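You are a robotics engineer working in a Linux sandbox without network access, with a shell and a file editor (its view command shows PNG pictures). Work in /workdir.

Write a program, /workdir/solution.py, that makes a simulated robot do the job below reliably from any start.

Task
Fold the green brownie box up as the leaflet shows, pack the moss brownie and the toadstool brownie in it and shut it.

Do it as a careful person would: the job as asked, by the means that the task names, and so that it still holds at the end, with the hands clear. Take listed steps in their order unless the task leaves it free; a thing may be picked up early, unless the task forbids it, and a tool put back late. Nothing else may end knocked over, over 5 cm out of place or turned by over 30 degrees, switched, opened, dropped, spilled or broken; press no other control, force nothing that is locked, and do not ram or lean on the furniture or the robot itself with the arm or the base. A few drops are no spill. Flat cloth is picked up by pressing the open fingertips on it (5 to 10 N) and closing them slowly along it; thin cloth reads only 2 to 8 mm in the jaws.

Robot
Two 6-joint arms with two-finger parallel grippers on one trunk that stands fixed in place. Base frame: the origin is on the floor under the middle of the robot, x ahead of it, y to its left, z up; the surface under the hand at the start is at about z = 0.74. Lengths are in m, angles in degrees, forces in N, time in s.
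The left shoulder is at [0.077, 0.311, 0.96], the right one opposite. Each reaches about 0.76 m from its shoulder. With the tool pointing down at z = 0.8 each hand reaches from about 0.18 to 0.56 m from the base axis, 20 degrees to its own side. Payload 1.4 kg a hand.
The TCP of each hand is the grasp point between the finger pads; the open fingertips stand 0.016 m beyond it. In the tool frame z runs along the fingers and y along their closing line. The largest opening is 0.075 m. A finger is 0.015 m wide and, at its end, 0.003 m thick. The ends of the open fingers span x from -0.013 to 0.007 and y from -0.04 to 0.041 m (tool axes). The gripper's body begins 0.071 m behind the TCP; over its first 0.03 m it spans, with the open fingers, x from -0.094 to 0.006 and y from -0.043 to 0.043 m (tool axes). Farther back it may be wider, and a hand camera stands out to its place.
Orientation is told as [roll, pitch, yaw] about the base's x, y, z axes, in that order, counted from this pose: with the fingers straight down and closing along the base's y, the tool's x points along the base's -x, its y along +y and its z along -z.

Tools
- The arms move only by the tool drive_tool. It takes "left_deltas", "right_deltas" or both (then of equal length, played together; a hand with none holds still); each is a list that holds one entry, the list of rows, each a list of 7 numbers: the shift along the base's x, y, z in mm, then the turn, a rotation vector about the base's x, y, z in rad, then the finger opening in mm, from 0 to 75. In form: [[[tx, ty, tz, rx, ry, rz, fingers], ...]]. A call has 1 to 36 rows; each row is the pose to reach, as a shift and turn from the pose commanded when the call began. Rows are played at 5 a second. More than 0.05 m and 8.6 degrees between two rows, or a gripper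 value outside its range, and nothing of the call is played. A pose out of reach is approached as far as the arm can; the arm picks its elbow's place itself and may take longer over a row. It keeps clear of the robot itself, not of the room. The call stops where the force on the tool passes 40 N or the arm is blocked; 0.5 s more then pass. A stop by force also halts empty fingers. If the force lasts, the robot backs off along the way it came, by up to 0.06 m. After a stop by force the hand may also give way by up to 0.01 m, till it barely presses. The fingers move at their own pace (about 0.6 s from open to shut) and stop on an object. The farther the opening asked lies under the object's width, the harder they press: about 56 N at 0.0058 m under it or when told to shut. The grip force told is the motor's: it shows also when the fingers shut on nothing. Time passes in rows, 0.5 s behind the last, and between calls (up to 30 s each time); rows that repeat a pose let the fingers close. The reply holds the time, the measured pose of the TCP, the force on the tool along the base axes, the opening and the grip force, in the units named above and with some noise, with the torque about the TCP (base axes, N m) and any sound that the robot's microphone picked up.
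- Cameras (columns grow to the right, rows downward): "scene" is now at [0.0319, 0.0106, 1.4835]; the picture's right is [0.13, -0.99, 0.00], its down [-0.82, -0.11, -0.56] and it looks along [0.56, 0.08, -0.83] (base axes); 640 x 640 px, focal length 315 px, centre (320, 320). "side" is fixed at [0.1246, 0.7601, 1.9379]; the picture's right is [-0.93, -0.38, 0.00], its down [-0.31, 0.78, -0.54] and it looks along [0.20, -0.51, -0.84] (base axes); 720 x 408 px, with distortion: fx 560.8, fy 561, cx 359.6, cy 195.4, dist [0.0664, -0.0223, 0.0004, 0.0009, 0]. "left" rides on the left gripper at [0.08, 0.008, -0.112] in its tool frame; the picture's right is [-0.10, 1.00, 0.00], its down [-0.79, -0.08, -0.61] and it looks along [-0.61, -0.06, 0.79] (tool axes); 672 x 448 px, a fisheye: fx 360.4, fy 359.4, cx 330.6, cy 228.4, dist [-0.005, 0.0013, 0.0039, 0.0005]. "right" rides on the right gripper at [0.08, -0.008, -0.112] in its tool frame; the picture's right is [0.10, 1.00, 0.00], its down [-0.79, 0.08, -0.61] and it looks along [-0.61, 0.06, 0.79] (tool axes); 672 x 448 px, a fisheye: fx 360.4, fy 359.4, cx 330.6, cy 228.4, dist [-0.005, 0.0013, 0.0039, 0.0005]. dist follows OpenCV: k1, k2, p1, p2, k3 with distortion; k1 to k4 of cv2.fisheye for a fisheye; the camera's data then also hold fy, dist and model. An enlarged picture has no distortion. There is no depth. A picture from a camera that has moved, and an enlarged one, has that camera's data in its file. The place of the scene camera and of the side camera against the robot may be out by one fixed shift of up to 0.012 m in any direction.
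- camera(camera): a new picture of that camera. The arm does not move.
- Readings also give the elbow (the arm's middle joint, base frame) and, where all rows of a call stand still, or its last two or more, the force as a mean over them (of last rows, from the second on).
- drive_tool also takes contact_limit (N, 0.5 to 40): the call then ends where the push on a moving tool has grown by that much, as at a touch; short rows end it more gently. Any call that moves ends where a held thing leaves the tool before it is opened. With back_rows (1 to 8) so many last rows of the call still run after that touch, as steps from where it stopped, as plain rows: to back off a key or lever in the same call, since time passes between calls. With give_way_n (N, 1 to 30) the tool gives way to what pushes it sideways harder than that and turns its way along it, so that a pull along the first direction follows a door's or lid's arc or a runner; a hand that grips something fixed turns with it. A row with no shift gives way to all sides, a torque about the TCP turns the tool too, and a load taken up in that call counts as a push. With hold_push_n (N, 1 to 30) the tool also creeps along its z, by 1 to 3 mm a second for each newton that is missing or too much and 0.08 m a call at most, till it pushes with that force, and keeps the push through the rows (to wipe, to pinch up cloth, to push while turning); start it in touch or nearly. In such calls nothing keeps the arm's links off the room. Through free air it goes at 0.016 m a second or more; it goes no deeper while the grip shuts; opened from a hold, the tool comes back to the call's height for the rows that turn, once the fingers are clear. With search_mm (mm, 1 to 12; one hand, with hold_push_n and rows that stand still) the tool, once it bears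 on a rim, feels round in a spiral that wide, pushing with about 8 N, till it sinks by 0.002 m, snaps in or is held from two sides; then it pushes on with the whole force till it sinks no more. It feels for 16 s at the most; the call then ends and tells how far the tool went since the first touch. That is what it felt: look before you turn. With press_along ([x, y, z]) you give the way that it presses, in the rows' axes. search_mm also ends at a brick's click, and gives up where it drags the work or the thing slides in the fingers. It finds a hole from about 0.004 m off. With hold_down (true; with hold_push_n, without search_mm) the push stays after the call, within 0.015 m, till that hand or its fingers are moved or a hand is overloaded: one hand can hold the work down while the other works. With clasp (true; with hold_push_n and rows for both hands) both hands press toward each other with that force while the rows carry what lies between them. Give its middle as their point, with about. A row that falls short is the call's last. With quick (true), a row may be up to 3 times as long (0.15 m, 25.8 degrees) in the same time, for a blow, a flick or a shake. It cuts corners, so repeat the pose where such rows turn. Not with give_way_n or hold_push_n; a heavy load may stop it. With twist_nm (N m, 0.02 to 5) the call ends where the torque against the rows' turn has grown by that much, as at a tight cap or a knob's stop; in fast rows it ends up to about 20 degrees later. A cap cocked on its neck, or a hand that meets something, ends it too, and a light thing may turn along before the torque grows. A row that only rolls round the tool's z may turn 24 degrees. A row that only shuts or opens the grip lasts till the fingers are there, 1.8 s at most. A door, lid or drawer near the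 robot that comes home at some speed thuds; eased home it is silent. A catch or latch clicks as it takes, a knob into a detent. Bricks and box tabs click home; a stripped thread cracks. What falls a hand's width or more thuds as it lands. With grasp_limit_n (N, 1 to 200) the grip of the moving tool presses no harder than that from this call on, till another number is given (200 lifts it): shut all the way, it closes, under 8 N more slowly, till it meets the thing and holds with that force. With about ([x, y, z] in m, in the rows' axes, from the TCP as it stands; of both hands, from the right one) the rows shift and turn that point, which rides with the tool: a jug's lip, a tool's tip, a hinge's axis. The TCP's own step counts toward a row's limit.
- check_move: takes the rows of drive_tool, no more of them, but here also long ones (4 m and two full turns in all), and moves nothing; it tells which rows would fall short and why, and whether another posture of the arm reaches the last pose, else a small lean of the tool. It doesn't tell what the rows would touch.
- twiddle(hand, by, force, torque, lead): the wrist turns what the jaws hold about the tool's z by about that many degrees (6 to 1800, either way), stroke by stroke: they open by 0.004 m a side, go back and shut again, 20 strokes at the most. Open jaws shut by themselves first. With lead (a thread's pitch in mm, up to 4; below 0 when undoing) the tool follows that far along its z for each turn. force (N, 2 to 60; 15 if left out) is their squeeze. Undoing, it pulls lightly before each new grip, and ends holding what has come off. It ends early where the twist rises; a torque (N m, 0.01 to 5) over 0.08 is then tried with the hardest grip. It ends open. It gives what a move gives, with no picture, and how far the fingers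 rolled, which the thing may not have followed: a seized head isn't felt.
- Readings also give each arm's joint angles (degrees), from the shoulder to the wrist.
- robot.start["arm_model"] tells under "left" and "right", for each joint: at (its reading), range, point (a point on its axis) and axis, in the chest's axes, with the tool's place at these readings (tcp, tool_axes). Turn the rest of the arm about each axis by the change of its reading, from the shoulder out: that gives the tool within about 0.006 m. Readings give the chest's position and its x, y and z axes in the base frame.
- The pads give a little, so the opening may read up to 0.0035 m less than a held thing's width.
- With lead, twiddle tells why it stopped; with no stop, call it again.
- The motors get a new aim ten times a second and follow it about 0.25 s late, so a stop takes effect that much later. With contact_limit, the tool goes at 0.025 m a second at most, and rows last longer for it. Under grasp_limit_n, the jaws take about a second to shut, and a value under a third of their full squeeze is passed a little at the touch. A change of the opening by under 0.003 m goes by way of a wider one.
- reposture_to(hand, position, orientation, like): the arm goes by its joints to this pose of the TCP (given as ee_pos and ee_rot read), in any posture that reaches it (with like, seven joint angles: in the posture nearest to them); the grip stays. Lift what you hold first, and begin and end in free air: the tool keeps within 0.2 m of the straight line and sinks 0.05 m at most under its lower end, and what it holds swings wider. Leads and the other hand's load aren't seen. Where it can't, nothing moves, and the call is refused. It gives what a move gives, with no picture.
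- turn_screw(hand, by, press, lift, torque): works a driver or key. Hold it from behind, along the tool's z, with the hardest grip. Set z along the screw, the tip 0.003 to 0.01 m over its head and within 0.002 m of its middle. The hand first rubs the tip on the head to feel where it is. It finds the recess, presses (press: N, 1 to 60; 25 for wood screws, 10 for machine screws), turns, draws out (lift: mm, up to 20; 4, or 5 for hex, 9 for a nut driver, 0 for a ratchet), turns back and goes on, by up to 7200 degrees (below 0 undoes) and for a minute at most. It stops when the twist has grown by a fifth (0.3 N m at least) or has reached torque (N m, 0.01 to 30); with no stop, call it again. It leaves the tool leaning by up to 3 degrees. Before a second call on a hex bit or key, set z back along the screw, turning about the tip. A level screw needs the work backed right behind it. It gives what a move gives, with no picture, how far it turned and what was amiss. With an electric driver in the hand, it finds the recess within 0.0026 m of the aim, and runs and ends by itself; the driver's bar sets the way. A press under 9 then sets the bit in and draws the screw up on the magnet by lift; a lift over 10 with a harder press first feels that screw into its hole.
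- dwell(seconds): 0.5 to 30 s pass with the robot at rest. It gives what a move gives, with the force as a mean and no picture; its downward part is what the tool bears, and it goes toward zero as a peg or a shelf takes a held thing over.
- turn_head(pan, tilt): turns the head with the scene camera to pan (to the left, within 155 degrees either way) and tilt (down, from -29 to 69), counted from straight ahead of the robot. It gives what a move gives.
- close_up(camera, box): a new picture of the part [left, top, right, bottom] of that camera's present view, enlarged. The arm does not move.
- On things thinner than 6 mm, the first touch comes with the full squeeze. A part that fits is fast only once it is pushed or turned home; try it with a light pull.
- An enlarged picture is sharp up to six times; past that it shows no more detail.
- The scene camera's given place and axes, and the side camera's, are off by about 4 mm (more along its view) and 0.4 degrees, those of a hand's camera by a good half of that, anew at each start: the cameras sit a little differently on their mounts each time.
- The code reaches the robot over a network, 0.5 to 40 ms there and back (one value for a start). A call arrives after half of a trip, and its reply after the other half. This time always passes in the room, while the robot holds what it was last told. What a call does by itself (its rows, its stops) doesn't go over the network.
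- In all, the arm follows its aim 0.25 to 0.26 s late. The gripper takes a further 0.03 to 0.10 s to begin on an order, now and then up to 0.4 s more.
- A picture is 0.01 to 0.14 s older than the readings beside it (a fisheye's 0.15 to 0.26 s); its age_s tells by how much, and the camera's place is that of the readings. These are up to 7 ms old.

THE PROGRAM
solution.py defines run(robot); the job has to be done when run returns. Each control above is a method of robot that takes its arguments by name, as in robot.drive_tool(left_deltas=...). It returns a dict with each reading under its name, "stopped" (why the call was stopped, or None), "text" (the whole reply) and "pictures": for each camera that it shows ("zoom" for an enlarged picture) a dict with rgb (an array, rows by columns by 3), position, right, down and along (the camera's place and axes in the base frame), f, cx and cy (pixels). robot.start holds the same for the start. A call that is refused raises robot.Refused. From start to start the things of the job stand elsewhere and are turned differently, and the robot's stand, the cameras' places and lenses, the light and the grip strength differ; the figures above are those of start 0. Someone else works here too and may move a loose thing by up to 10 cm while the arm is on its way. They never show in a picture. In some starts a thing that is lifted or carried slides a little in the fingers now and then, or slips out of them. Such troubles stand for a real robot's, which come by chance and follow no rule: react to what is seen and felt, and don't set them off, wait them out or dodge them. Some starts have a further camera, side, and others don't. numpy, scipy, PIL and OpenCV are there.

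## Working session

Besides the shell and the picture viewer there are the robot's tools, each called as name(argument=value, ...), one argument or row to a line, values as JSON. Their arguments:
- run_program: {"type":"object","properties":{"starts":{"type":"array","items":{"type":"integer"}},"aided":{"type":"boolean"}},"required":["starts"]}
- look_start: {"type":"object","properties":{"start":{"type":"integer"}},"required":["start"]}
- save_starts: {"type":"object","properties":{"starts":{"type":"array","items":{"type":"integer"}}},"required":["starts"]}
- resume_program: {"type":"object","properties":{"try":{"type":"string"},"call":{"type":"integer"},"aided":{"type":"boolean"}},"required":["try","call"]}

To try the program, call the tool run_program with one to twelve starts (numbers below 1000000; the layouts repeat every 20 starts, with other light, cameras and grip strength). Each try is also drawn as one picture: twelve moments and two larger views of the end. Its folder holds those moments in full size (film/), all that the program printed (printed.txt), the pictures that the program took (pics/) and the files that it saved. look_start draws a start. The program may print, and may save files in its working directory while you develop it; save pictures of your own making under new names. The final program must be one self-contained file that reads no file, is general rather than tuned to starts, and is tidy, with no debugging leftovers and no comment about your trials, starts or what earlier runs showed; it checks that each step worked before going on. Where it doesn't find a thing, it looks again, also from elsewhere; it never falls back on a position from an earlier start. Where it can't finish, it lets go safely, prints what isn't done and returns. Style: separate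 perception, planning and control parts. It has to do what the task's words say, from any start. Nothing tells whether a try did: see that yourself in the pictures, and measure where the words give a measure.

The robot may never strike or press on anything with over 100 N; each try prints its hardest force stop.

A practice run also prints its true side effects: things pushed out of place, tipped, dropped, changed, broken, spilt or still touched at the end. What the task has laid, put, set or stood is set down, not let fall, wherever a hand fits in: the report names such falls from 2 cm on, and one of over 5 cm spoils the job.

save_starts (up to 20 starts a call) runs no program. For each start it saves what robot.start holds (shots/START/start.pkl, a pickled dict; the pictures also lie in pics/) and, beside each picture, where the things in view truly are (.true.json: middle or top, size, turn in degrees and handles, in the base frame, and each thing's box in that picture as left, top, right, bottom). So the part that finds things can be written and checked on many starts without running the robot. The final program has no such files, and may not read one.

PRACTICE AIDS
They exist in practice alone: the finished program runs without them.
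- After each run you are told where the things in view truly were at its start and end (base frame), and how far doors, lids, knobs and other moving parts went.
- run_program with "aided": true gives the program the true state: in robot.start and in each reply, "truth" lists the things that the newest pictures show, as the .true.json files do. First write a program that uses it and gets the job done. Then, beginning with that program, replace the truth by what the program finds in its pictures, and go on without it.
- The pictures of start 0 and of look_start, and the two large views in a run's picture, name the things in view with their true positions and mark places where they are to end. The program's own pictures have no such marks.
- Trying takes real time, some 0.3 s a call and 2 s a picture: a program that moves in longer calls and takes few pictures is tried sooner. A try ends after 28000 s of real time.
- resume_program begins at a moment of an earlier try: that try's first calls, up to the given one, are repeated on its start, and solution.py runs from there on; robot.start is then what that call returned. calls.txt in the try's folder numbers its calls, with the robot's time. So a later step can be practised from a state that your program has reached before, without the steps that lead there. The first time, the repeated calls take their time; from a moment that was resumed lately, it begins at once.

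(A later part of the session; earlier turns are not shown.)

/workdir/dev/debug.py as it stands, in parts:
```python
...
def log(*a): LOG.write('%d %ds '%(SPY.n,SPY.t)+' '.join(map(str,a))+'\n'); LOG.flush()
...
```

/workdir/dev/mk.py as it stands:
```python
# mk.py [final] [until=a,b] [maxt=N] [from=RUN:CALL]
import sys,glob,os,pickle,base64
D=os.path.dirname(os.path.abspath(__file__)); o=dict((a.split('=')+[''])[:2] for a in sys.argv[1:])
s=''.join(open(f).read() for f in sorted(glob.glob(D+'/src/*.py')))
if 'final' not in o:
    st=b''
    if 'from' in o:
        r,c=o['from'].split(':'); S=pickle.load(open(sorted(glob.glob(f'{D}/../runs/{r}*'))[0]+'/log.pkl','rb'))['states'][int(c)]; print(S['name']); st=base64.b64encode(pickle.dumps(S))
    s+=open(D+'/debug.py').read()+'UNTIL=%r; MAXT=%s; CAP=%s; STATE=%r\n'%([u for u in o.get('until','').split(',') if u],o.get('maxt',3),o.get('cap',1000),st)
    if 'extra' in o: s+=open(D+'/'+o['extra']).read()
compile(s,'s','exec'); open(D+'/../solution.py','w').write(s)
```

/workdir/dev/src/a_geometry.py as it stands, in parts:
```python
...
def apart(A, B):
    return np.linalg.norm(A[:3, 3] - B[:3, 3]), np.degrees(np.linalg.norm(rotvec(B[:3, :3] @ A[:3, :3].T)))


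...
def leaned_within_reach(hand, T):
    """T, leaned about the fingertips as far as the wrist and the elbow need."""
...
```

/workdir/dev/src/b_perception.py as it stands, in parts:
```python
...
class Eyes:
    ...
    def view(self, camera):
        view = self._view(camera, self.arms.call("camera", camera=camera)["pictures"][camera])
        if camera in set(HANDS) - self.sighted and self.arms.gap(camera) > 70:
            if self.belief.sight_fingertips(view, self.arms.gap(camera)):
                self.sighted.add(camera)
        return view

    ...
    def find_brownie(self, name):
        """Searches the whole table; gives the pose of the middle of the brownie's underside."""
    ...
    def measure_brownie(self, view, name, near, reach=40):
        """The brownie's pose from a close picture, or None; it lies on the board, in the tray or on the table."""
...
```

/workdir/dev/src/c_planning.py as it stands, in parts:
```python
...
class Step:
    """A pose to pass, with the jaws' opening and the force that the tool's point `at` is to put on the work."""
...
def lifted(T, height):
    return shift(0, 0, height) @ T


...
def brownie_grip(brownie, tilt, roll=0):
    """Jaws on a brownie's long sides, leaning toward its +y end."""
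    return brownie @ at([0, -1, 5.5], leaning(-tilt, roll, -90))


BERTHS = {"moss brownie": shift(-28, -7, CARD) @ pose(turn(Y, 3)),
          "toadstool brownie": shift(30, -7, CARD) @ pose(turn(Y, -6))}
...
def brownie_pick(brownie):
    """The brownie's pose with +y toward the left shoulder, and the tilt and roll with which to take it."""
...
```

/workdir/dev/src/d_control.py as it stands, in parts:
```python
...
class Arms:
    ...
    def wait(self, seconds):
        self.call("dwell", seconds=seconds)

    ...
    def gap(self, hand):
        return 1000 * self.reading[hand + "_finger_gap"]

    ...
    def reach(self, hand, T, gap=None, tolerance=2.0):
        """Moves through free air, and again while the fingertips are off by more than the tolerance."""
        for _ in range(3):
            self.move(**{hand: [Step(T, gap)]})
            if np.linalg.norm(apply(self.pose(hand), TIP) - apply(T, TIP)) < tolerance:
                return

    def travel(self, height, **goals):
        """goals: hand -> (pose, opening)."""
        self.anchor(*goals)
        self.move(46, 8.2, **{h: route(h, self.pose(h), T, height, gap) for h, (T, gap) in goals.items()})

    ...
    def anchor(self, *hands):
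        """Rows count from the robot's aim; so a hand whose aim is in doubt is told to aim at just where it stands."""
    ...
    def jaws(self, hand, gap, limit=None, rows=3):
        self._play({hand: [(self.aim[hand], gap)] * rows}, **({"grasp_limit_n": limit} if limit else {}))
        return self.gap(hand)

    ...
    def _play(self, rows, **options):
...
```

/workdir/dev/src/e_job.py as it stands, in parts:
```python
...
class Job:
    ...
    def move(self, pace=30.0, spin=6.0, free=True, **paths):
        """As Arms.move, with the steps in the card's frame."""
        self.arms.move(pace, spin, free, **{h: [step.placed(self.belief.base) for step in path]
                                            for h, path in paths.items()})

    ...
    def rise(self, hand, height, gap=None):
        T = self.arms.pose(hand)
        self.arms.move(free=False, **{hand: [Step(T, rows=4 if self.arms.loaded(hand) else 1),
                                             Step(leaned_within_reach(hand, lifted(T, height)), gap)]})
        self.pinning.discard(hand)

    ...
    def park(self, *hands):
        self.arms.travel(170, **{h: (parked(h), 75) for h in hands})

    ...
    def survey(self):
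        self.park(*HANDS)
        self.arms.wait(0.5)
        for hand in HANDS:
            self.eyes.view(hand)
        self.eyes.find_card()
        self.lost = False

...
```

View /workdir/tmp/m.png

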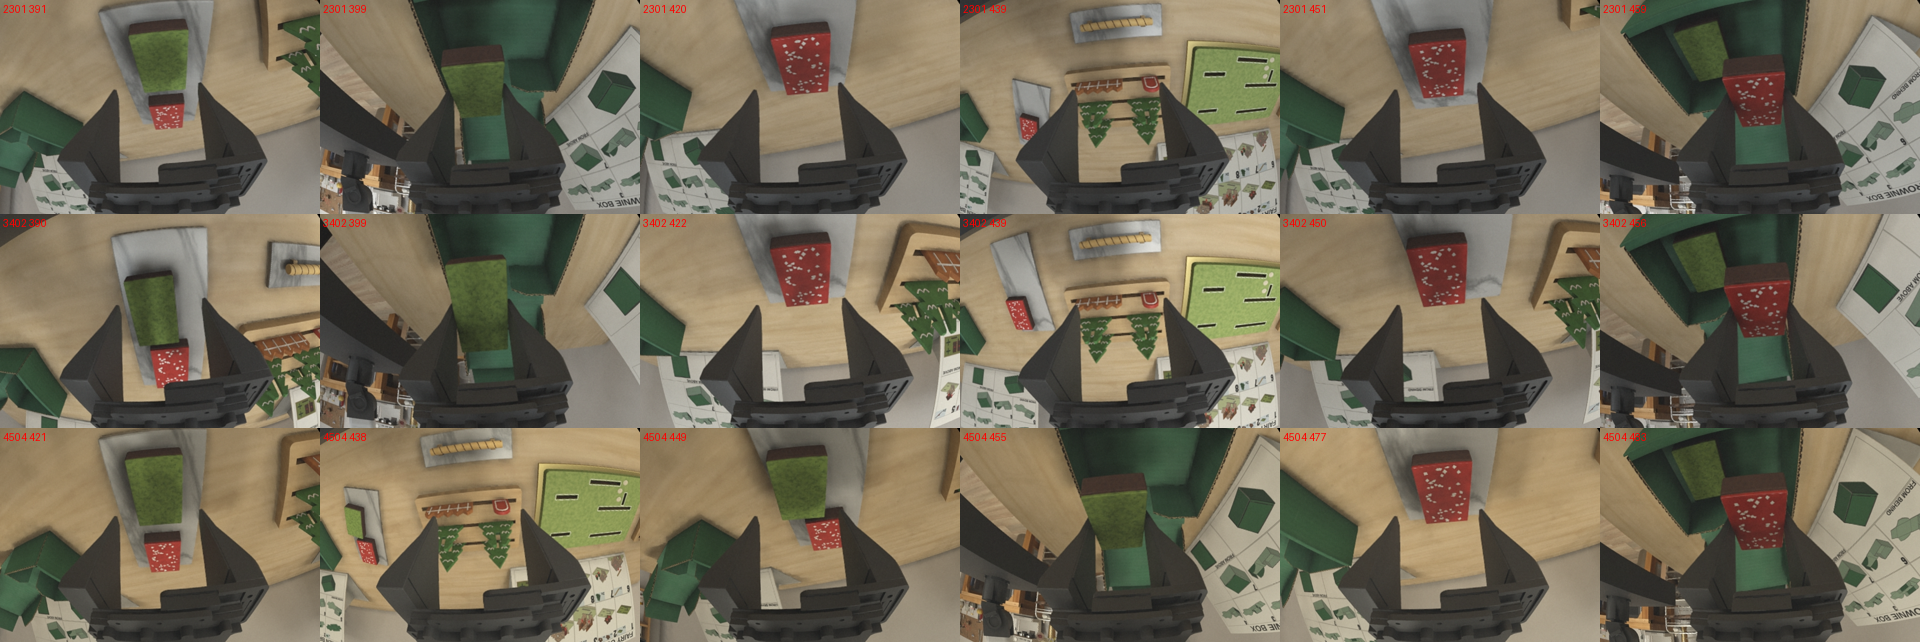

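```bash
cd /workdir; for s in 2301 3402 4504 11217; do echo $s; awk '{print $1,$2,$4}' runs/065_start$s/calls.txt | tail -150 | awk '{printf "%s%.1f ", substr($3,1,2), $2-p; p=$2} END{print ""}' | cut -c1-700; done; grep -n "BERTH\|def brownie_grip" -A0 dev/src/*.py | head; sed -n '/^def brownie_grip/,/^def flap_inside/p' dev/src/c_planning.py | head -50; sed -n '/def find_brownie/,$p' dev/src/b_perception.py; grep -n "BROWNIE =" dev/src/*.py
```

```text
2301
cl549.5 ca0.0 dr2.0 dr3.2 dw1.0 cl0.0 ca0.0 dr3.4 dw1.0 ca0.0 dr1.5 dr1.6 dr1.9 dr4.4 dw6.5 dr2.3 dr1.1 dr1.1 dw1.0 cl0.0 ca0.1 dr2.2 dr1.3 dr1.2 dr1.5 dr4.3 dw1.0 cl0.0 tu1.4 dw1.0 ca0.0 cl0.1 dr2.8 dw1.0 ca0.0 dr1.0 dr0.9 dr0.9 dr1.3 dr3.1 dr3.8 dw1.0 ca0.0 dr1.6 dr1.5 dr1.1 dr1.9 dr4.8 dw1.0 cl0.0 tu1.3 dw1.0 ca0.0 cl0.1 dr1.0 dw1.0 cl0.0 tu1.4 dw1.0 ca0.0 cl0.0 dr3.4 dw1.0 ca0.0 dr1.0 dr1.0 dr0.9 dr1.3 dr3.1 dr2.4 re0.7 dr1.5 dr1.1 dr1.2 re0.7 dr1.5 dr1.3 dr1.2 dr1.1 dr3.5 dw1.0 cl0.0 ca0.0 ca0.1 dr1.8 dw1.0 cl0.0 tu1.4 dw1.0 ca0.0 cl0.1 dr3.2 dw1.0 ca0.0 dr1.0 dr0.9 dr0.9 dr1.3 dr2.9 dr4.1 dw1.0 ca0.0 dr1.3 dr0.9 dr1.0 dr1.5 dr1.3 dr2.3 dr5.1 dw1.0 cl0.1 tu1.3 dw1.0 ca0.0 cl0.1 dr4.9 dw
3402
dr546.3 dw1.0 cl0.0 ca0.0 dr2.2 dr3.1 dw1.0 cl0.0 ca0.0 dr3.7 dw1.0 ca0.0 dr1.3 dr1.4 dr1.5 dr4.3 dw6.5 dr2.3 dr1.6 dr1.1 dw1.0 cl0.0 ca0.0 dr2.1 dr1.3 dr1.1 dr1.5 dr4.4 dw1.0 cl0.0 tu1.4 dw1.0 ca0.0 cl0.0 dr2.6 dw1.0 ca0.0 dr1.8 dw1.0 ca0.0 dr1.0 dr1.3 dr2.9 dr4.3 dw1.0 ca0.1 cl0.2 dr1.9 dr2.2 dr1.3 dr1.9 dr4.8 dw1.0 cl0.0 tu1.4 dw1.0 ca0.0 cl0.0 dr1.0 dw1.0 cl0.0 tu1.3 dw1.0 ca0.0 cl0.1 dr2.8 dw1.0 ca0.0 dr1.0 dr1.3 dr3.1 dr2.1 re0.7 dr1.6 dr1.1 dr1.1 re0.7 dr1.5 dr1.3 dr1.1 dr1.2 dr2.3 dw1.0 cl0.0 ca0.0 ca0.1 dr1.7 dw1.0 cl0.0 tu1.4 dw1.0 ca0.0 cl0.0 dr2.8 dw1.0 ca0.0 dr1.0 dr1.3 dr3.2 dr4.7 dw1.0 ca0.0 dr1.5 dr0.9 dr0.9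 dr1.5 dr1.4 dr2.1 dr5.1 dw1.0 cl0.0 tu1.3 dw1.0 ca0.0 cl0.1 dr4.4 dw
4504
dr592.1 dw1.0 cl0.0 ca0.0 dr2.0 dr3.3 dw1.0 cl0.0 ca0.1 dr3.6 dw1.0 ca0.0 dr1.4 dr1.0 dr0.9 dr1.3 dr1.5 dr4.2 dw6.5 dr2.3 dr1.1 dr1.1 dw1.1 cl0.0 ca0.0 dr2.0 dr1.4 dr1.1 dr1.5 re0.8 dr4.5 dw1.0 cl0.0 tu1.4 dw1.0 ca0.0 cl0.1 dr3.0 dw1.0 ca0.0 dr1.0 dr1.3 dr3.1 dr2.6 re0.7 dr1.5 dr1.1 dr1.2 re0.7 dr1.5 dr1.4 dr1.1 dr1.1 dr2.9 dw1.1 cl0.0 ca0.0 ca0.1 dr1.7 dw1.1 cl0.0 tu1.3 dw1.0 ca0.0 cl0.1 dr3.2 dw1.0 ca0.0 dr1.0 dr1.3 dr3.1 dr4.0 dw1.0 ca0.0 cl0.2 dr1.8 dr1.6 dr1.3 dr1.9 dr5.2 dw1.0 cl0.0 tu1.4 dw1.0 ca0.0 cl0.0 dr1.0 dw1.0 cl0.1 tu1.3 dw1.0 ca0.0 cl0.1 dr3.4 dw1.0 ca0.0 dr1.0 dr1.3 dr3.1 dr4.0 dw1.0 ca0.0 dr1.5 dr1.0 dr0.9 dr1.5 dr1.3 dr2.1 dr5.2 dw1.0 cl0.0 tu1.4 dw1.0 ca0.0 cl0.1 dr4.8 dw
11217
dw499.6 cl0.1 ca0.0 dr1.5 dw1.1 ca0.0 dr1.4 dr1.3 dr1.5 dr6.2 dw12.5 dr3.2 dr1.1 dr1.1 dw1.1 cl0.0 ca0.1 dr2.3 dr3.1 dw1.0 cl0.0 ca0.1 dr3.6 dw1.0 ca0.0 dr1.4 dr1.0 dr1.3 dr1.5 dr4.2 dw6.5 dr2.4 dr1.1 dr1.1 dw1.1 cl0.0 ca0.0 dr2.2 dr1.3 dr1.2 dr1.5 dr4.5 dw1.1 cl0.0 tu1.4 dw1.0 ca0.0 cl0.1 dr4.2 dw1.0 ca0.1 dr0.9 dr1.0 dr0.9 dr1.3 dr3.2 dr3.8 dw1.0 ca0.0 dr1.9 dr0.9 dr1.2 dr1.5 re0.7 dr1.6 dr1.1 dr1.1 re0.8 dr1.5 dr1.3 dr1.2 dr1.1 dr4.8 dw1.1 cl0.0 ca0.0 ca0.1 dr1.8 dw1.0 cl0.1 tu1.4 dw1.0 ca0.0 cl0.1 dr1.0 dw1.0 cl0.0 tu1.4 dw1.0 ca0.0 cl0.1 dr4.4 dw1.1 ca0.0 dr1.0 dr0.9 dr1.0 dr1.3 dr3.1 dr3.6 dw1.0 ca0.0 dr1.6 dr0.9 dr0.9 dr1.6 dr1.3 dr1.9 dr5.0 dw1.0 cl0.0 tu1.4 dw1.0 ca0.0 cl0.1 dr4.8 d
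dev/src/c_planning.py:182:def brownie_grip(brownie, tilt, roll=0):
--
dev/src/c_planning.py:187:BERTHS = {"moss brownie": shift(-28, -7, CARD) @ pose(turn(Y, 3)),
--
dev/src/c_planning.py:189:BERTH_TILT = 24  # the hand has to lean this much to reach into the tray
--
dev/src/c_planning.py:197:    leans.sort(key=lambda lean: abs(lean[0] - BERTH_TILT) + 4 * abs(lean[1]))
--
dev/src/e_job.py:44:            *[(f"pack the {n}", partial(self.packed.__contains__, n), partial(self.pack, n), {}) for n in BERTHS],
--
def brownie_grip(brownie, tilt, roll=0):
    """Jaws on a brownie's long sides, leaning toward its +y end."""
    return brownie @ at([0, -1, 5.5], leaning(-tilt, roll, -90))


BERTHS = {"moss brownie": shift(-28, -7, CARD) @ pose(turn(Y, 3)),
          "toadstool brownie": shift(30, -7, CARD) @ pose(turn(Y, -6))}
BERTH_TILT = 24  # the hand has to lean this much to reach into the tray


def brownie_pick(brownie):
    """The brownie's pose with +y toward the left shoulder, and the tilt and roll with which to take it."""
    if brownie[:3, 1] @ (SHOULDER["left"] - brownie[:3, 3]) < 0:
        brownie = brownie @ pose(turn(Z, 180))
    leans = [(tilt, roll) for tilt in range(-20, 48, 2) for roll in range(-21, 22, 3)]
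    leans.sort(key=lambda lean: abs(lean[0] - BERTH_TILT) + 4 * abs(lean[1]))
    for spare in (8, 0):
        for tilt, roll in leans:
            if all(comfortable("left", lifted(brownie_grip(brownie, tilt, roll), z), spare) for z in (-6, 40)):
                return brownie, tilt, roll
    raise Stumble("the brownie is out of reach")


def upper_tip_at(y, z, slope, way, gap, x, lean=-10):
    """Fingers one above the other, pointing along way * y and down by `slope`."""
    return at([x, y, z], turn(X, way * (90 - slope)) @ turn(Y, lean) @ TOOL_DOWN, TIP + way * gap / 2 * Y)


def lid_pusher(wall, lid, slope, gap, off, force=2):
    """The upper fingertip behind the lid; the lower one ends up behind the back wall."""
    outward = unit(270 - wall - lid)
    point = np.array([-HALF, CARD / 2]) + WALL * unit(180 - wall) + 40 * unit(180 - wall - lid) + off * outward
    return Step(upper_tip_at(*point, slope, 1, gap, 15), gap, [0, *-force * outward], rows=4)


LID_RAISE = [lid_pusher(60, 8, 25, 36, 4.5), lid_pusher(80, 18, 30, 46, 4.5), lid_pusher(90, 30, 33, 52, 4),
             lid_pusher(90, 42, 36, 52, 3), lid_pusher(90, 54, 39, 52, 2)]
LID_DOWN = lid_pusher(90, 79, 52, 52, 2, force=4)


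def fence(y):
    """Shut fingers before the front wall."""
    return upper_tip_at(y, 35, 25, -1, 0, 0)


def flap_pusher(y, z, force=0):
    """Shut fingertips on the flap. They push toward the lid's crease, so that the flap turns rather than the lid."""
    return Step(upper_tip_at(y, z, 30, -1, 0, 0), 0, [0, *-force * unit(21)], rows=2)


    def find_brownie(self, name):
        """Searches the whole table; gives the pose of the middle of the brownie's underside."""
        top = self.TABLE_MIDDLE[:3, 3] + [0, 120, BOARD + BROWNIE[2]]
        for pan in (0, 30, -25):
            view = self.face(pan)
            share, found = match_brownie(view, self.belief.camera(view), name, top, 400, 4, range(0, 180, 10))
            found = self.measure_brownie(self.close_up(found[None, :3, 3]), name, found) if share > 0.25 else None
            if found is not None:
                break
        if pan:
            self.face()
        if found is None:
            raise Stumble(f"the {name} isn't to be seen")
        return found

    def measure_brownie(self, view, name, near, reach=40):
        """The brownie's pose from a close picture, or None; it lies on the board, in the tray or on the table."""
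        frame, yaw = self.belief.camera(view), bearing(near[:3, 0])
        share, found = match_brownie(view, frame, name, [*near[:2, 3], TABLE + BOARD + BROWNIE[2]], reach, 2,
                                     yaw + np.arange(-30, 31, 5))
        around = apply(found, block((-37, 37), range(-30, 31, 5), (-BROWNIE[2],)))
        pixels = view.pixels(apply(inv(frame), around))
        over_red, over_blue = sample(view.hues, pixels)[sample(view.clear, pixels) > 0].T
        if share < 0.3 or not len(over_red):
            return None
        grey = np.mean((np.abs(over_red) < 0.08) & (np.abs(over_blue) < 0.12))
        ground = TABLE + (CARD if in_tray(self.belief.base, found) else BOARD if grey > 0.3 else 0)
        _, found = match_brownie(view, frame, name, [*found[:2, 3], ground + BROWNIE[2]], 14, 1,
                                 bearing(found[:3, 0]) + np.arange(-4, 4.1))
        return shift(0, 0, -BROWNIE[2]) @ found
dev/src/a_geometry.py:182:BROWNIE = np.array([50.0, 85.0, 20.0])
```

```bash
cd /workdir; cat > dev/x31.py <<'E'

def _exp(s,tries=8):
    s.survey(); A=s.arms
    def gf(): return '%.1f/%.1f'%(A.gap('left'),A.reading['left_grip_force'])
    def take(name):
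        s.park('left'); b=s.eyes.find_brownie(name)
        for _ in range(3):
            b,tilt,roll=brownie_pick(b)
            A.travel(110,left=(lifted(brownie_grip(b,tilt,roll),40),72)); A.wait(.5)
            e,b=b,s.eyes.measure_brownie(s.eyes.view('left'),name,b,110)
            d,a=apart(e,b)
            if d<15 and a<10: break
        g=brownie_grip(b,tilt,roll); A.reach('left',lifted(g,20)); A.move(free=False,left=[Step(g,rows=3)]); return g
    def close(o,how):
        if how=='ramp': A._play({'left':[(A.aim['left'],o+d) for d in (12,8,4,0,0)]},grasp_limit_n=200)
        else: A.jaws('left',o,200)
    for k in range(4):
        for name in BERTHS:
            how=('direct','ramp')[k%2]; out=[]
            try:
                g=take(name); t=SPY.t; close(42,how); out=[how,'%.1fs'%(SPY.t-t),gf()]; A.carrying=True
                over=s.belief.base@lifted(brownie_grip(BERTHS[name],24,0),90); over[:2,3]=g[:2,3]*.5+np.array([380,0])*.5
                A.travel(115,left=(leaned_within_reach('left',over),None)); out.append(gf()); A.wait(.5); s.eyes.view('left'); out.append(gf())
                A.travel(115,left=(lifted(g,26),None)); out.append(gf()); A.reach('left',lifted(g,20)); A.move(8,free=False,left=[Step(lifted(g,.5),rows=4)]); out.append(gf())
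            except Exception as x: out+=['STOP',str(x)[:40],gf()]; A.anchor('left')
            A.carrying=False; A.jaws('left',60); s.rise('left',60); log('G',name[:4],*out)
    for name,how in zip(BERTHS,('direct','ramp')):
        g=take(name); out=[]
        for o in (41,40,39,38,37,36,35):
            try:
                close(o,how); out.append('%d:%s'%(o,gf()))
            except Exception as x: out.append('STOP')
            A.jaws('left',72)
        s.rise('left',60); log('G',name[:4],how,*out)
Job.run=_exp
E
python3 dev/mk.py extra=x31.py
```

```text
(no output)
```

run_program(
  starts=[6707,11217,2301,3402,4504,5605],
)

```text
start 6707: the program ran to its end; ended at 331 s after 234 calls; force stops 0; side effects: bake moss broken; bake toadstool broken; bake moss was dropped, not set down; bake toadstool was dropped, not set down; moss brownie was let fall 9 cm into its place; toadstool brownie was let fall 8 cm into its place; picture: runs/066_start6707/film.png
truly, at the start (base frame, m): green brownie box middle [0.272, -0.033, 0.741], turned 167.0 degrees; moss brownie middle [0.417, 0.313, 0.758], turned 108.0 degrees; green brownie box inside top [0.272, -0.034, 0.743], turned 167.0 degrees; toadstool brownie middle [0.303, 0.275, 0.758], turned 108.0 degrees; green brownie box lid flap middle [0.208, -0.32, 0.741], turned to -0.0 degrees (shut 90.0, open 0.0); green brownie box left lid wing middle [0.316, -0.252, 0.741], turned to 0.0 degrees (shut 90.0, open 0.0); green brownie box lid middle [0.229, -0.229, 0.741], turned to -0.0 degrees (shut 90.0, open 0.0); marble brownie board middle [0.36, 0.294, 0.744], turned 108.0 degrees; forked fir half middle [0.408, 0.458, 0.788], turned -90.0 degrees; green brownie box left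 back ear middle [0.352, -0.15, 0.741], turned to 0.0 degrees (shut 90.0, open 0.0); green brownie box inner wall middle [0.31, 0.136, 0.741], turned to -0.0 degrees (shut 90.0, open 0.0); green brownie box right lid wing middle [0.14, -0.213, 0.741], turned to 0.0 degrees (shut 90.0, open 0.0); cottage fence middle [0.358, 0.475, 0.771], turned -90.0 degrees; green brownie box back wall middle [0.25, -0.133, 0.741], turned to -0.0 degrees (shut 90.0, open 0.0); pointed fir half middle [0.458, 0.458, 0.792], turned -90.0 degrees; green brownie box wall top middle [0.302, 0.102, 0.741], turned to -0.0 degrees (shut 90.0, open 0.0)
truly, at the end (base frame, m): green brownie box middle [0.272, -0.033, 0.741], turned 167.0 degrees; moss brownie middle [0.422, 0.303, 0.757], turned 107.0 degrees; green brownie box inside top [0.272, -0.034, 0.743], turned 167.0 degrees; toadstool brownie middle [0.311, 0.252, 0.757], turned 88.0 degrees; marble brownie board middle [0.36, 0.294, 0.744], turned 108.0 degrees; green brownie box inner wall middle [0.31, 0.136, 0.741], turned to -0.0 degrees (shut 90.0, open 0.0); green brownie box wall top middle [0.302, 0.102, 0.741], turned to -0.0 degrees (shut 90.0, open 0.0); green brownie box front wall middle [0.295, 0.068, 0.741], turned to -0.0 degrees (shut 90.0, open 0.0); green brownie box right front ear middle [0.193, 0.085, 0.741], turned to -0.0 degrees (shut 90.0, open 0.0); forked fir half middle [0.408, 0.458, 0.788], turned -90.0 degrees; cottage fence middle [0.358, 0.475, 0.771], turned -90.0 degrees; green brownie box lid flap middle [0.208, -0.32, 0.741], turned to -0.0 degrees (shut 90.0, open 0.0); green brownie box left front ear middle [0.394, 0.04, 0.741], turned to -0.0 degrees (shut 90.0, open 0.0); pointed fir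 half middle [0.458, 0.458, 0.792], turned -90.0 degrees; green brownie box left lid wing middle [0.316, -0.252, 0.741], turned to 0.0 degrees (shut 90.0, open 0.0); wafer ridge roll middle [0.248, 0.52, 0.76], turned 0.0 degrees
truly, parts that move: green brownie box lid flap turns from 90 (shut) to 0 (open) degrees: -0 at the start, -0 to -0 on the way, -0 at the end; green brownie box left lid wing turns from 90 (shut) to 0 (open) degrees: 0 at the start, 0 to 0 on the way, 0 at the end; green brownie box lid turns from 90 (shut) to 0 (open) degrees: -0 at the start, -0 to -0 on the way, -0 at the end; green brownie box left back ear turns from 90 (shut) to 0 (open) degrees: 0 at the start, 0 to 0 on the way, 0 at the end; green brownie box inner wall turns from 90 (shut) to 0 (open) degrees: -0 at the start, -0 to -0 on the way, -0 at the end; green brownie box right lid wing turns from 90 (shut) to 0 (open) degrees: 0 at the start, 0 to 0 on the way, 0 at the end; green brownie box back wall turns from 90 (shut) to 0 (open) degrees: -0 at the start, -0 to -0 on the way, -0 at the end; green brownie box wall top turns from 90 (shut) to 0 (open) degrees: -0 at the start, -0 to -0 on the way, -0 at the end

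start 11217: the program ran to its end; ended at 343 s after 254 calls; force stops 0; side effects: bake moss broken; bake toadstool broken; bake moss was dropped, not set down; bake toadstool was dropped, not set down; moss brownie was let fall 9 cm into its place; toadstool brownie was let fall 7 cm into its place; picture: runs/066_start11217/film.png
truly, at the start (base frame, m): green brownie box middle [0.352, -0.173, 0.741], turned -165.0 degrees; moss brownie middle [0.553, 0.045, 0.758], turned -7.0 degrees; green brownie box inside top [0.352, -0.175, 0.743], turned -165.0 degrees; toadstool brownie middle [0.568, 0.164, 0.758], turned -7.0 degrees; cottage door middle [0.408, 0.422, 0.775], turned -90.0 degrees; forked fir half middle [0.458, 0.412, 0.788], turned -90.0 degrees; wafer ridge roll middle [0.298, 0.37, 0.76], turned 0.0 degrees; pointed fir half middle [0.508, 0.412, 0.792], turned -90.0 degrees; marble wafer board middle [0.298, 0.37, 0.748], turned -90.0 degrees; cottage fence middle [0.408, 0.325, 0.771], turned -90.0 degrees; fir drying rack middle [0.458, 0.36, 0.749], turned -90.0 degrees; forked fir half middle [0.458, 0.308, 0.788], turned -90.0 degrees; pointed fir half middle [0.508, 0.308, 0.792], turned -90.0 degrees; green brownie box right back ear middle [0.278, -0.294, 0.741], turned to 0.0 degrees (shut 90.0, open 0.0); green brownie box back wall middle [0.378, -0.273, 0.741], turned to -0.0 degrees (shut 90.0, open 0.0); green brownie box right side middle [0.252, -0.2, 0.741], turned to -0.0 degrees (shut 90.0, open 0.0)
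truly, at the end (base frame, m): green brownie box middle [0.352, -0.173, 0.741], turned -165.0 degrees; moss brownie middle [0.54, 0.043, 0.758], turned 2.0 degrees; green brownie box inside top [0.352, -0.175, 0.743], turned -165.0 degrees; toadstool brownie middle [0.6, 0.157, 0.758], turned -7.0 degrees; marble brownie board middle [0.564, 0.103, 0.744], turned -6.0 degrees; pointed fir half middle [0.508, 0.308, 0.792], turned -90.0 degrees; forked fir half middle [0.458, 0.308, 0.788], turned -90.0 degrees; green brownie box right lid wing middle [0.317, -0.394, 0.741], turned to 0.0 degrees (shut 90.0, open 0.0); green brownie box right back ear middle [0.278, -0.294, 0.741], turned to 0.0 degrees (shut 90.0, open 0.0); green brownie box lid middle [0.404, -0.368, 0.741], turned to -0.0 degrees (shut 90.0, open 0.0); fir drying rack middle [0.458, 0.36, 0.749], turned -90.0 degrees; green brownie box lid flap middle [0.428, -0.458, 0.741], turned to -0.0 degrees (shut 90.0, open 0.0); cottage fence middle [0.408, 0.325, 0.771], turned -90.0 degrees; pointed fir half middle [0.508, 0.412, 0.792], turned -90.0 degrees; green brownie box back wall middle [0.378, -0.273, 0.741], turned to -0.0 degrees (shut 90.0, open 0.0); forked fir half middle [0.458, 0.412, 0.788], turned -90.0 degrees
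truly, parts that move: green brownie box right back ear turns from 90 (shut) to 0 (open) degrees: 0 at the start, 0 to 0 on the way, 0 at the end; green brownie box back wall turns from 90 (shut) to 0 (open) degrees: -0 at the start, -0 to -0 on the way, -0 at the end; green brownie box right side turns from 90 (shut) to 0 (open) degrees: -0 at the start, -0 to -0 on the way, -0 at the end; green brownie box right lid wing turns from 90 (shut) to 0 (open) degrees: 0 at the start, 0 to 0 on the way, 0 at the end; green brownie box lid turns from 90 (shut) to 0 (open) degrees: -0 at the start, -0 to -0 on the way, -0 at the end; green brownie box lid flap turns from 90 (shut) to 0 (open) degrees: -0 at the start, -0 to -0 on the way, -0 at the end; green brownie box left front ear turns from 90 (shut) to 0 (open) degrees: -0 at the start, -0 to -0 on the way, -0 at the end; green brownie box left side turns from 90 (shut) to 0 (open) degrees: -0 at the start, -0 to -0 on the way, -0 at the end

start 2301: the program ran to its end; ended at 312 s after 235 calls; force stops 0; side effects: bake moss broken; bake toadstool broken; picture: runs/066_start2301/film.png
truly, at the start (base frame, m): green brownie box middle [0.27, -0.127, 0.741], turned -177.0 degrees; moss brownie middle [0.402, 0.192, 0.758], turned -113.0 degrees; green brownie box inside top [0.27, -0.129, 0.743], turned -177.0 degrees; toadstool brownie middle [0.513, 0.146, 0.758], turned -113.0 degrees; cottage door middle [0.358, 0.472, 0.775], turned -90.0 degrees; forked fir half middle [0.408, 0.462, 0.788], turned -90.0 degrees; pointed fir half middle [0.458, 0.462, 0.792], turned -90.0 degrees; green brownie box left side middle [0.373, -0.122, 0.741], turned to -0.0 degrees (shut 90.0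, open 0.0); wafer ridge roll middle [0.248, 0.42, 0.76], turned 0.0 degrees; cottage fence middle [0.358, 0.375, 0.771], turned -90.0 degrees; green brownie box back wall middle [0.276, -0.23, 0.741], turned to -0.0 degrees (shut 90.0, open 0.0); green brownie box left back ear middle [0.378, -0.219, 0.741], turned to 0.0 degrees (shut 90.0, open 0.0); fir drying rack middle [0.408, 0.41, 0.749], turned -90.0 degrees; green brownie box front wall middle [0.265, -0.024, 0.741], turned to -0.0 degrees (shut 90.0, open 0.0); green brownie box left front ear middle [0.368, -0.024, 0.741], turned to -0.0 degrees (shut 90.0, open 0.0); forked fir half middle [0.408, 0.358, 0.788], turned -90.0 degrees
truly, at the end (base frame, m): green brownie box middle [0.27, -0.127, 0.741], turned -177.0 degrees; moss brownie middle [0.39, 0.182, 0.758], turned -114.0 degrees; green brownie box inside top [0.27, -0.129, 0.743], turned -177.0 degrees; toadstool brownie middle [0.51, 0.148, 0.758], turned -112.0 degrees; marble brownie board middle [0.458, 0.169, 0.744], turned -113.0 degrees; green brownie box lid flap middle [0.286, -0.421, 0.741], turned to -0.0 degrees (shut 90.0, open 0.0); pointed fir half middle [0.458, 0.358, 0.792], turned -90.0 degrees; green brownie box lid middle [0.281, -0.328, 0.741], turned to -0.0 degrees (shut 90.0, open 0.0); green brownie box right lid wing middle [0.191, -0.336, 0.741], turned to 0.0 degrees (shut 90.0, open 0.0); forked fir half middle [0.408, 0.358, 0.788], turned -90.0 degrees; green brownie box left front ear middle [0.368, -0.024, 0.741], turned to -0.0 degrees (shut 90.0, open 0.0); green brownie box left lid wing middle [0.371, -0.327, 0.741], turned to 0.0 degrees (shut 90.0, open 0.0); cottage fence middle [0.358, 0.375, 0.771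], turned -90.0 degrees; green brownie box inner wall middle [0.261, 0.045, 0.741], turned to -0.0 degrees (shut 90.0, open 0.0); fir drying rack middle [0.408, 0.41, 0.749], turned -90.0 degrees; green brownie box back wall middle [0.276, -0.23, 0.741], turned to -0.0 degrees (shut 90.0, open 0.0)
truly, parts that move: green brownie box left side turns from 90 (shut) to 0 (open) degrees: -0 at the start, -0 to -0 on the way, -0 at the end; green brownie box back wall turns from 90 (shut) to 0 (open) degrees: -0 at the start, -0 to -0 on the way, -0 at the end; green brownie box left back ear turns from 90 (shut) to 0 (open) degrees: 0 at the start, 0 to 0 on the way, 0 at the end; green brownie box front wall turns from 90 (shut) to 0 (open) degrees: -0 at the start, -0 to -0 on the way, -0 at the end; green brownie box left front ear turns from 90 (shut) to 0 (open) degrees: -0 at the start, -0 to -0 on the way, -0 at the end; green brownie box lid flap turns from 90 (shut) to 0 (open) degrees: -0 at the start, -0 to -0 on the way, -0 at the end; green brownie box lid turns from 90 (shut) to 0 (open) degrees: -0 at the start, -0 to -0 on the way, -0 at the end; green brownie box right lid wing turns from 90 (shut) to 0 (open) degrees: 0 at the start, 0 to 0 on the way, 0 at the end

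start 3402: the program ran to its end; ended at 311 s after 229 calls; force stops 0; side effects: bake moss broken; bake toadstool broken; bake moss was dropped, not set down; bake toadstool was dropped, not set down; moss brownie was let fall 9 cm into its place; toadstool brownie was let fall 8 cm into its place; picture: runs/066_start3402/film.png
truly, at the start (base frame, m): green brownie box middle [0.368, -0.106, 0.741], turned -179.0 degrees; moss brownie middle [0.259, 0.208, 0.758], turned -93.0 degrees; green brownie box inside top [0.368, -0.108, 0.743], turned -179.0 degrees; toadstool brownie middle [0.379, 0.202, 0.758], turned -93.0 degrees; marble brownie board middle [0.319, 0.205, 0.744], turned -93.0 degrees; green brownie box right side middle [0.265, -0.109, 0.741], turned to -0.0 degrees (shut 90.0, open 0.0); green brownie box right front ear middle [0.263, -0.011, 0.741], turned to -0.0 degrees (shut 90.0, open 0.0); forked fir half middle [0.408, 0.358, 0.788], turned -90.0 degrees; cottage fence middle [0.358, 0.375, 0.771], turned -90.0 degrees; pointed fir half middle [0.458, 0.358, 0.792], turned -90.0 degrees; green brownie box front wall middle [0.366, -0.003, 0.741], turned to -0.0 degrees (shut 90.0, open 0.0); green brownie box right back ear middle [0.267, -0.206, 0.741], turned to 0.0 degrees (shut 90.0, open 0.0); green brownie box wall top middle [0.366, 0.032, 0.741], turned to -0.0 degrees (shut 90.0, open 0.0); green brownie box inner wall middle [0.365, 0.066, 0.741], turned to -0.0 degrees (shut 90.0, open 0.0); wafer ridge roll middle [0.248, 0.42, 0.76], turned 0.0 degrees; green brownie box back wall middle [0.371, -0.21, 0.741], turned to -0.0 degrees (shut 90.0, open 0.0)
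truly, at the end (base frame, m): green brownie box middle [0.368, -0.106, 0.741], turned -179.0 degrees; moss brownie middle [0.294, 0.206, 0.756], turned -94.0 degrees; green brownie box inside top [0.368, -0.108, 0.743], turned -179.0 degrees; toadstool brownie middle [0.375, 0.157, 0.755], turned -131.0 degrees; marble brownie board middle [0.319, 0.205, 0.744], turned -93.0 degrees; green brownie box inner wall middle [0.365, 0.066, 0.741], turned to -0.0 degrees (shut 90.0, open 0.0); green brownie box wall top middle [0.366, 0.032, 0.741], turned to -0.0 degrees (shut 90.0, open 0.0); green brownie box front wall middle [0.366, -0.003, 0.741], turned to -0.0 degrees (shut 90.0, open 0.0); forked fir half middle [0.408, 0.358, 0.788], turned -90.0 degrees; green brownie box left front ear middle [0.469, -0.007, 0.741], turned to -0.0 degrees (shut 90.0, open 0.0); pointed fir half middle [0.458, 0.358, 0.792], turned -90.0 degrees; cottage fence middle [0.358, 0.375, 0.771], turned -90.0 degrees; green brownie box right front ear middle [0.263, -0.011, 0.741], turned to -0.0 degrees (shut 90.0, open 0.0); green brownie box lid flap middle [0.375, -0.401, 0.741], turned to -0.0 degrees (shut 90.0, open 0.0); green brownie box right lid wing middle [0.282, -0.313, 0.741], turned to 0.0 degrees (shut 90.0, open 0.0); fir drying rack middle [0.408, 0.41, 0.749], turned -90.0 degrees
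truly, parts that move: green brownie box right side turns from 90 (shut) to 0 (open) degrees: -0 at the start, -0 to -0 on the way, -0 at the end; green brownie box right front ear turns from 90 (shut) to 0 (open) degrees: -0 at the start, -0 to -0 on the way, -0 at the end; green brownie box front wall turns from 90 (shut) to 0 (open) degrees: -0 at the start, -0 to -0 on the way, -0 at the end; green brownie box right back ear turns from 90 (shut) to 0 (open) degrees: 0 at the start, 0 to 0 on the way, 0 at the end; green brownie box wall top turns from 90 (shut) to 0 (open) degrees: -0 at the start, -0 to -0 on the way, -0 at the end; green brownie box inner wall turns from 90 (shut) to 0 (open) degrees: -0 at the start, -0 to -0 on the way, -0 at the end; green brownie box back wall turns from 90 (shut) to 0 (open) degrees: -0 at the start, -0 to -0 on the way, -0 at the end; green brownie box lid flap turns from 90 (shut) to 0 (open) degrees: -0 at the start, -0 to -0 on the way, -0 at the end

start 4504: the program ran to its end; ended at 329 s after 258 calls; force stops 0; side effects: bake moss broken; bake toadstool broken; bake moss was dropped, not set down; moss brownie was let fall 7 cm into its place; picture: runs/066_start4504/film.png
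truly, at the start (base frame, m): green brownie box middle [0.365, -0.176, 0.741], turned 171.0 degrees; moss brownie middle [0.345, 0.155, 0.758], turned -109.0 degrees; green brownie box inside top [0.364, -0.178, 0.743], turned 171.0 degrees; toadstool brownie middle [0.459, 0.117, 0.758], turned -109.0 degrees; green brownie box back wall middle [0.348, -0.278, 0.741], turned to -0.0 degrees (shut 90.0, open 0.0); green brownie box right side middle [0.263, -0.16, 0.741], turned to -0.0 degrees (shut 90.0, open 0.0); wafer ridge roll middle [0.248, 0.42, 0.76], turned 0.0 degrees; cottage door middle [0.358, 0.472, 0.775], turned -90.0 degrees; cottage fence middle [0.358, 0.375, 0.771], turned -90.0 degrees; green brownie box left side middle [0.467, -0.193, 0.741], turned to -0.0 degrees (shut 90.0, open 0.0); green brownie box right back ear middle [0.247, -0.256, 0.741], turned to 0.0 degrees (shut 90.0, open 0.0); green brownie box front wall middle [0.381, -0.074, 0.741], turned to -0.0 degrees (shut 90.0, open 0.0); forked fir half middle [0.408, 0.462, 0.788], turned -90.0 degrees; marble wafer board middle [0.248, 0.42, 0.748], turned -90.0 degrees; green brownie box right front ear middle [0.279, -0.063, 0.741], turned to -0.0 degrees (shut 90.0, open 0.0); green brownie box left back ear middle [0.451, -0.289, 0.741], turned to 0.0 degrees (shut 90.0, open 0.0)
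truly, at the end (base frame, m): green brownie box middle [0.365, -0.176, 0.741], turned 171.0 degrees; moss brownie middle [0.355, 0.147, 0.758], turned -142.0 degrees; green brownie box inside top [0.364, -0.178, 0.743], turned 171.0 degrees; toadstool brownie middle [0.453, 0.107, 0.758], turned -113.0 degrees; marble brownie board middle [0.402, 0.136, 0.744], turned -109.0 degrees; green brownie box inner wall middle [0.392, -0.006, 0.741], turned to -0.0 degrees (shut 90.0, open 0.0); green brownie box wall top middle [0.387, -0.04, 0.741], turned to -0.0 degrees (shut 90.0, open 0.0); green brownie box lid flap middle [0.318, -0.467, 0.741], turned to -0.0 degrees (shut 90.0, open 0.0); green brownie box front wall middle [0.381, -0.074, 0.741], turned to -0.0 degrees (shut 90.0, open 0.0); green brownie box right lid wing middle [0.243, -0.364, 0.741], turned to 0.0 degrees (shut 90.0, open 0.0); green brownie box lid middle [0.333, -0.375, 0.741], turned to -0.0 degrees (shut 90.0, open 0.0); green brownie box left front ear middle [0.482, -0.096, 0.741], turned to -0.0 degrees (shut 90.0, open 0.0); green brownie box right front ear middle [0.279, -0.063, 0.741], turned to -0.0 degrees (shut 90.0, open 0.0); green brownie box left lid wing middle [0.421, -0.393, 0.741], turned to 0.0 degrees (shut 90.0, open 0.0); pointed fir half middle [0.458, 0.358, 0.792], turned -90.0 degrees; forked fir half middle [0.408, 0.358, 0.788], turned -90.0 degrees
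truly, parts that move: green brownie box back wall turns from 90 (shut) to 0 (open) degrees: -0 at the start, -0 to -0 on the way, -0 at the end; green brownie box right side turns from 90 (shut) to 0 (open) degrees: -0 at the start, -0 to -0 on the way, -0 at the end; green brownie box left side turns from 90 (shut) to 0 (open) degrees: -0 at the start, -0 to -0 on the way, -0 at the end; green brownie box right back ear turns from 90 (shut) to 0 (open) degrees: 0 at the start, 0 to 0 on the way, 0 at the end; green brownie box front wall turns from 90 (shut) to 0 (open) degrees: -0 at the start, -0 to -0 on the way, -0 at the end; green brownie box right front ear turns from 90 (shut) to 0 (open) degrees: -0 at the start, -0 to -0 on the way, -0 at the end; green brownie box left back ear turns from 90 (shut) to 0 (open) degrees: 0 at the start, 0 to 0 on the way, 0 at the end; green brownie box lid flap turns from 90 (shut) to 0 (open) degrees: -0 at the start, -0 to -0 on the way, -0 at the end

start 5605: the program ran to its end; ended at 335 s after 247 calls; force stops 0; side effects: bake moss broken; bake toadstool broken; bake moss was dropped, not set down; moss brownie was let fall 6 cm into its place; picture: runs/066_start5605/film.png
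truly, at the start (base frame, m): green brownie box middle [0.331, -0.052, 0.741], turned -175.0 degrees; moss brownie middle [0.467, 0.325, 0.758], turned 103.0 degrees; green brownie box inside top [0.331, -0.054, 0.743], turned -175.0 degrees; toadstool brownie middle [0.35, 0.298, 0.758], turned 103.0 degrees; wafer ridge roll middle [0.298, 0.52, 0.76], turned 0.0 degrees; marble wafer board middle [0.298, 0.52, 0.748], turned -90.0 degrees; cottage door middle [0.408, 0.572, 0.775], turned -90.0 degrees; green brownie box right side middle [0.229, -0.062, 0.741], turned to -0.0 degrees (shut 90.0, open 0.0); green brownie box right front ear middle [0.22, 0.036, 0.741], turned to -0.0 degrees (shut 90.0, open 0.0); cottage fence middle [0.408, 0.475, 0.771], turned -90.0 degrees; green brownie box front wall middle [0.322, 0.051, 0.741], turned to -0.0 degrees (shut 90.0, open 0.0); forked fir half middle [0.458, 0.562, 0.788], turned -90.0 degrees; green brownie box right back ear middle [0.238, -0.159, 0.741], turned to 0.0 degrees (shut 90.0, open 0.0); green brownie box back wall middle [0.341, -0.155, 0.741], turned to -0.0 degrees (shut 90.0, open 0.0); green brownie box wall top middle [0.318, 0.086, 0.741], turned to -0.0 degrees (shut 90.0, open 0.0); forked fir half middle [0.458, 0.458, 0.788], turned -90.0 degrees
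truly, at the end (base frame, m): green brownie box middle [0.331, -0.052, 0.741], turned -175.0 degrees; moss brownie middle [0.468, 0.316, 0.757], turned 101.0 degrees; green brownie box inside top [0.331, -0.054, 0.743], turned -175.0 degrees; toadstool brownie middle [0.374, 0.301, 0.758], turned 101.0 degrees; marble brownie board middle [0.408, 0.312, 0.744], turned 103.0 degrees; forked fir half middle [0.458, 0.458, 0.788], turned -90.0 degrees; cottage fence middle [0.408, 0.475, 0.771], turned -90.0 degrees; green brownie box inner wall middle [0.315, 0.12, 0.741], turned to -0.0 degrees (shut 90.0, open 0.0); pointed fir half middle [0.508, 0.458, 0.792], turned -90.0 degrees; green brownie box lid flap middle [0.359, -0.345, 0.741], turned to -0.0 degrees (shut 90.0, open 0.0); green brownie box wall top middle [0.318, 0.086, 0.741], turned to -0.0 degrees (shut 90.0, open 0.0); fir drying rack middle [0.458, 0.51, 0.749], turned -90.0 degrees; wafer ridge roll middle [0.298, 0.52, 0.76], turned 0.0 degrees; marble wafer board middle [0.298, 0.52, 0.748], turned -90.0 degrees; green brownie box left front ear middle [0.425, 0.055, 0.741], turned to -0.0 degrees (shut 90.0, open 0.0); green brownie box right lid wing middle [0.26, -0.264, 0.741], turned to 0.0 degrees (shut 90.0, open 0.0)
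truly, parts that move: green brownie box right side turns from 90 (shut) to 0 (open) degrees: -0 at the start, -0 to -0 on the way, -0 at the end; green brownie box right front ear turns from 90 (shut) to 0 (open) degrees: -0 at the start, -0 to -0 on the way, -0 at the end; green brownie box front wall turns from 90 (shut) to 0 (open) degrees: -0 at the start, -0 to -0 on the way, -0 at the end; green brownie box right back ear turns from 90 (shut) to 0 (open) degrees: 0 at the start, 0 to 0 on the way, 0 at the end; green brownie box back wall turns from 90 (shut) to 0 (open) degrees: -0 at the start, -0 to -0 on the way, -0 at the end; green brownie box wall top turns from 90 (shut) to 0 (open) degrees: -0 at the start, -0 to -0 on the way, -0 at the end; green brownie box lid flap turns from 90 (shut) to 0 (open) degrees: -0 at the start, -0 to -0 on the way, -0 at the end; green brownie box right lid wing turns from 90 (shut) to 0 (open) degrees: 0 at the start, 0 to 0 on the way, 0 at the end
```

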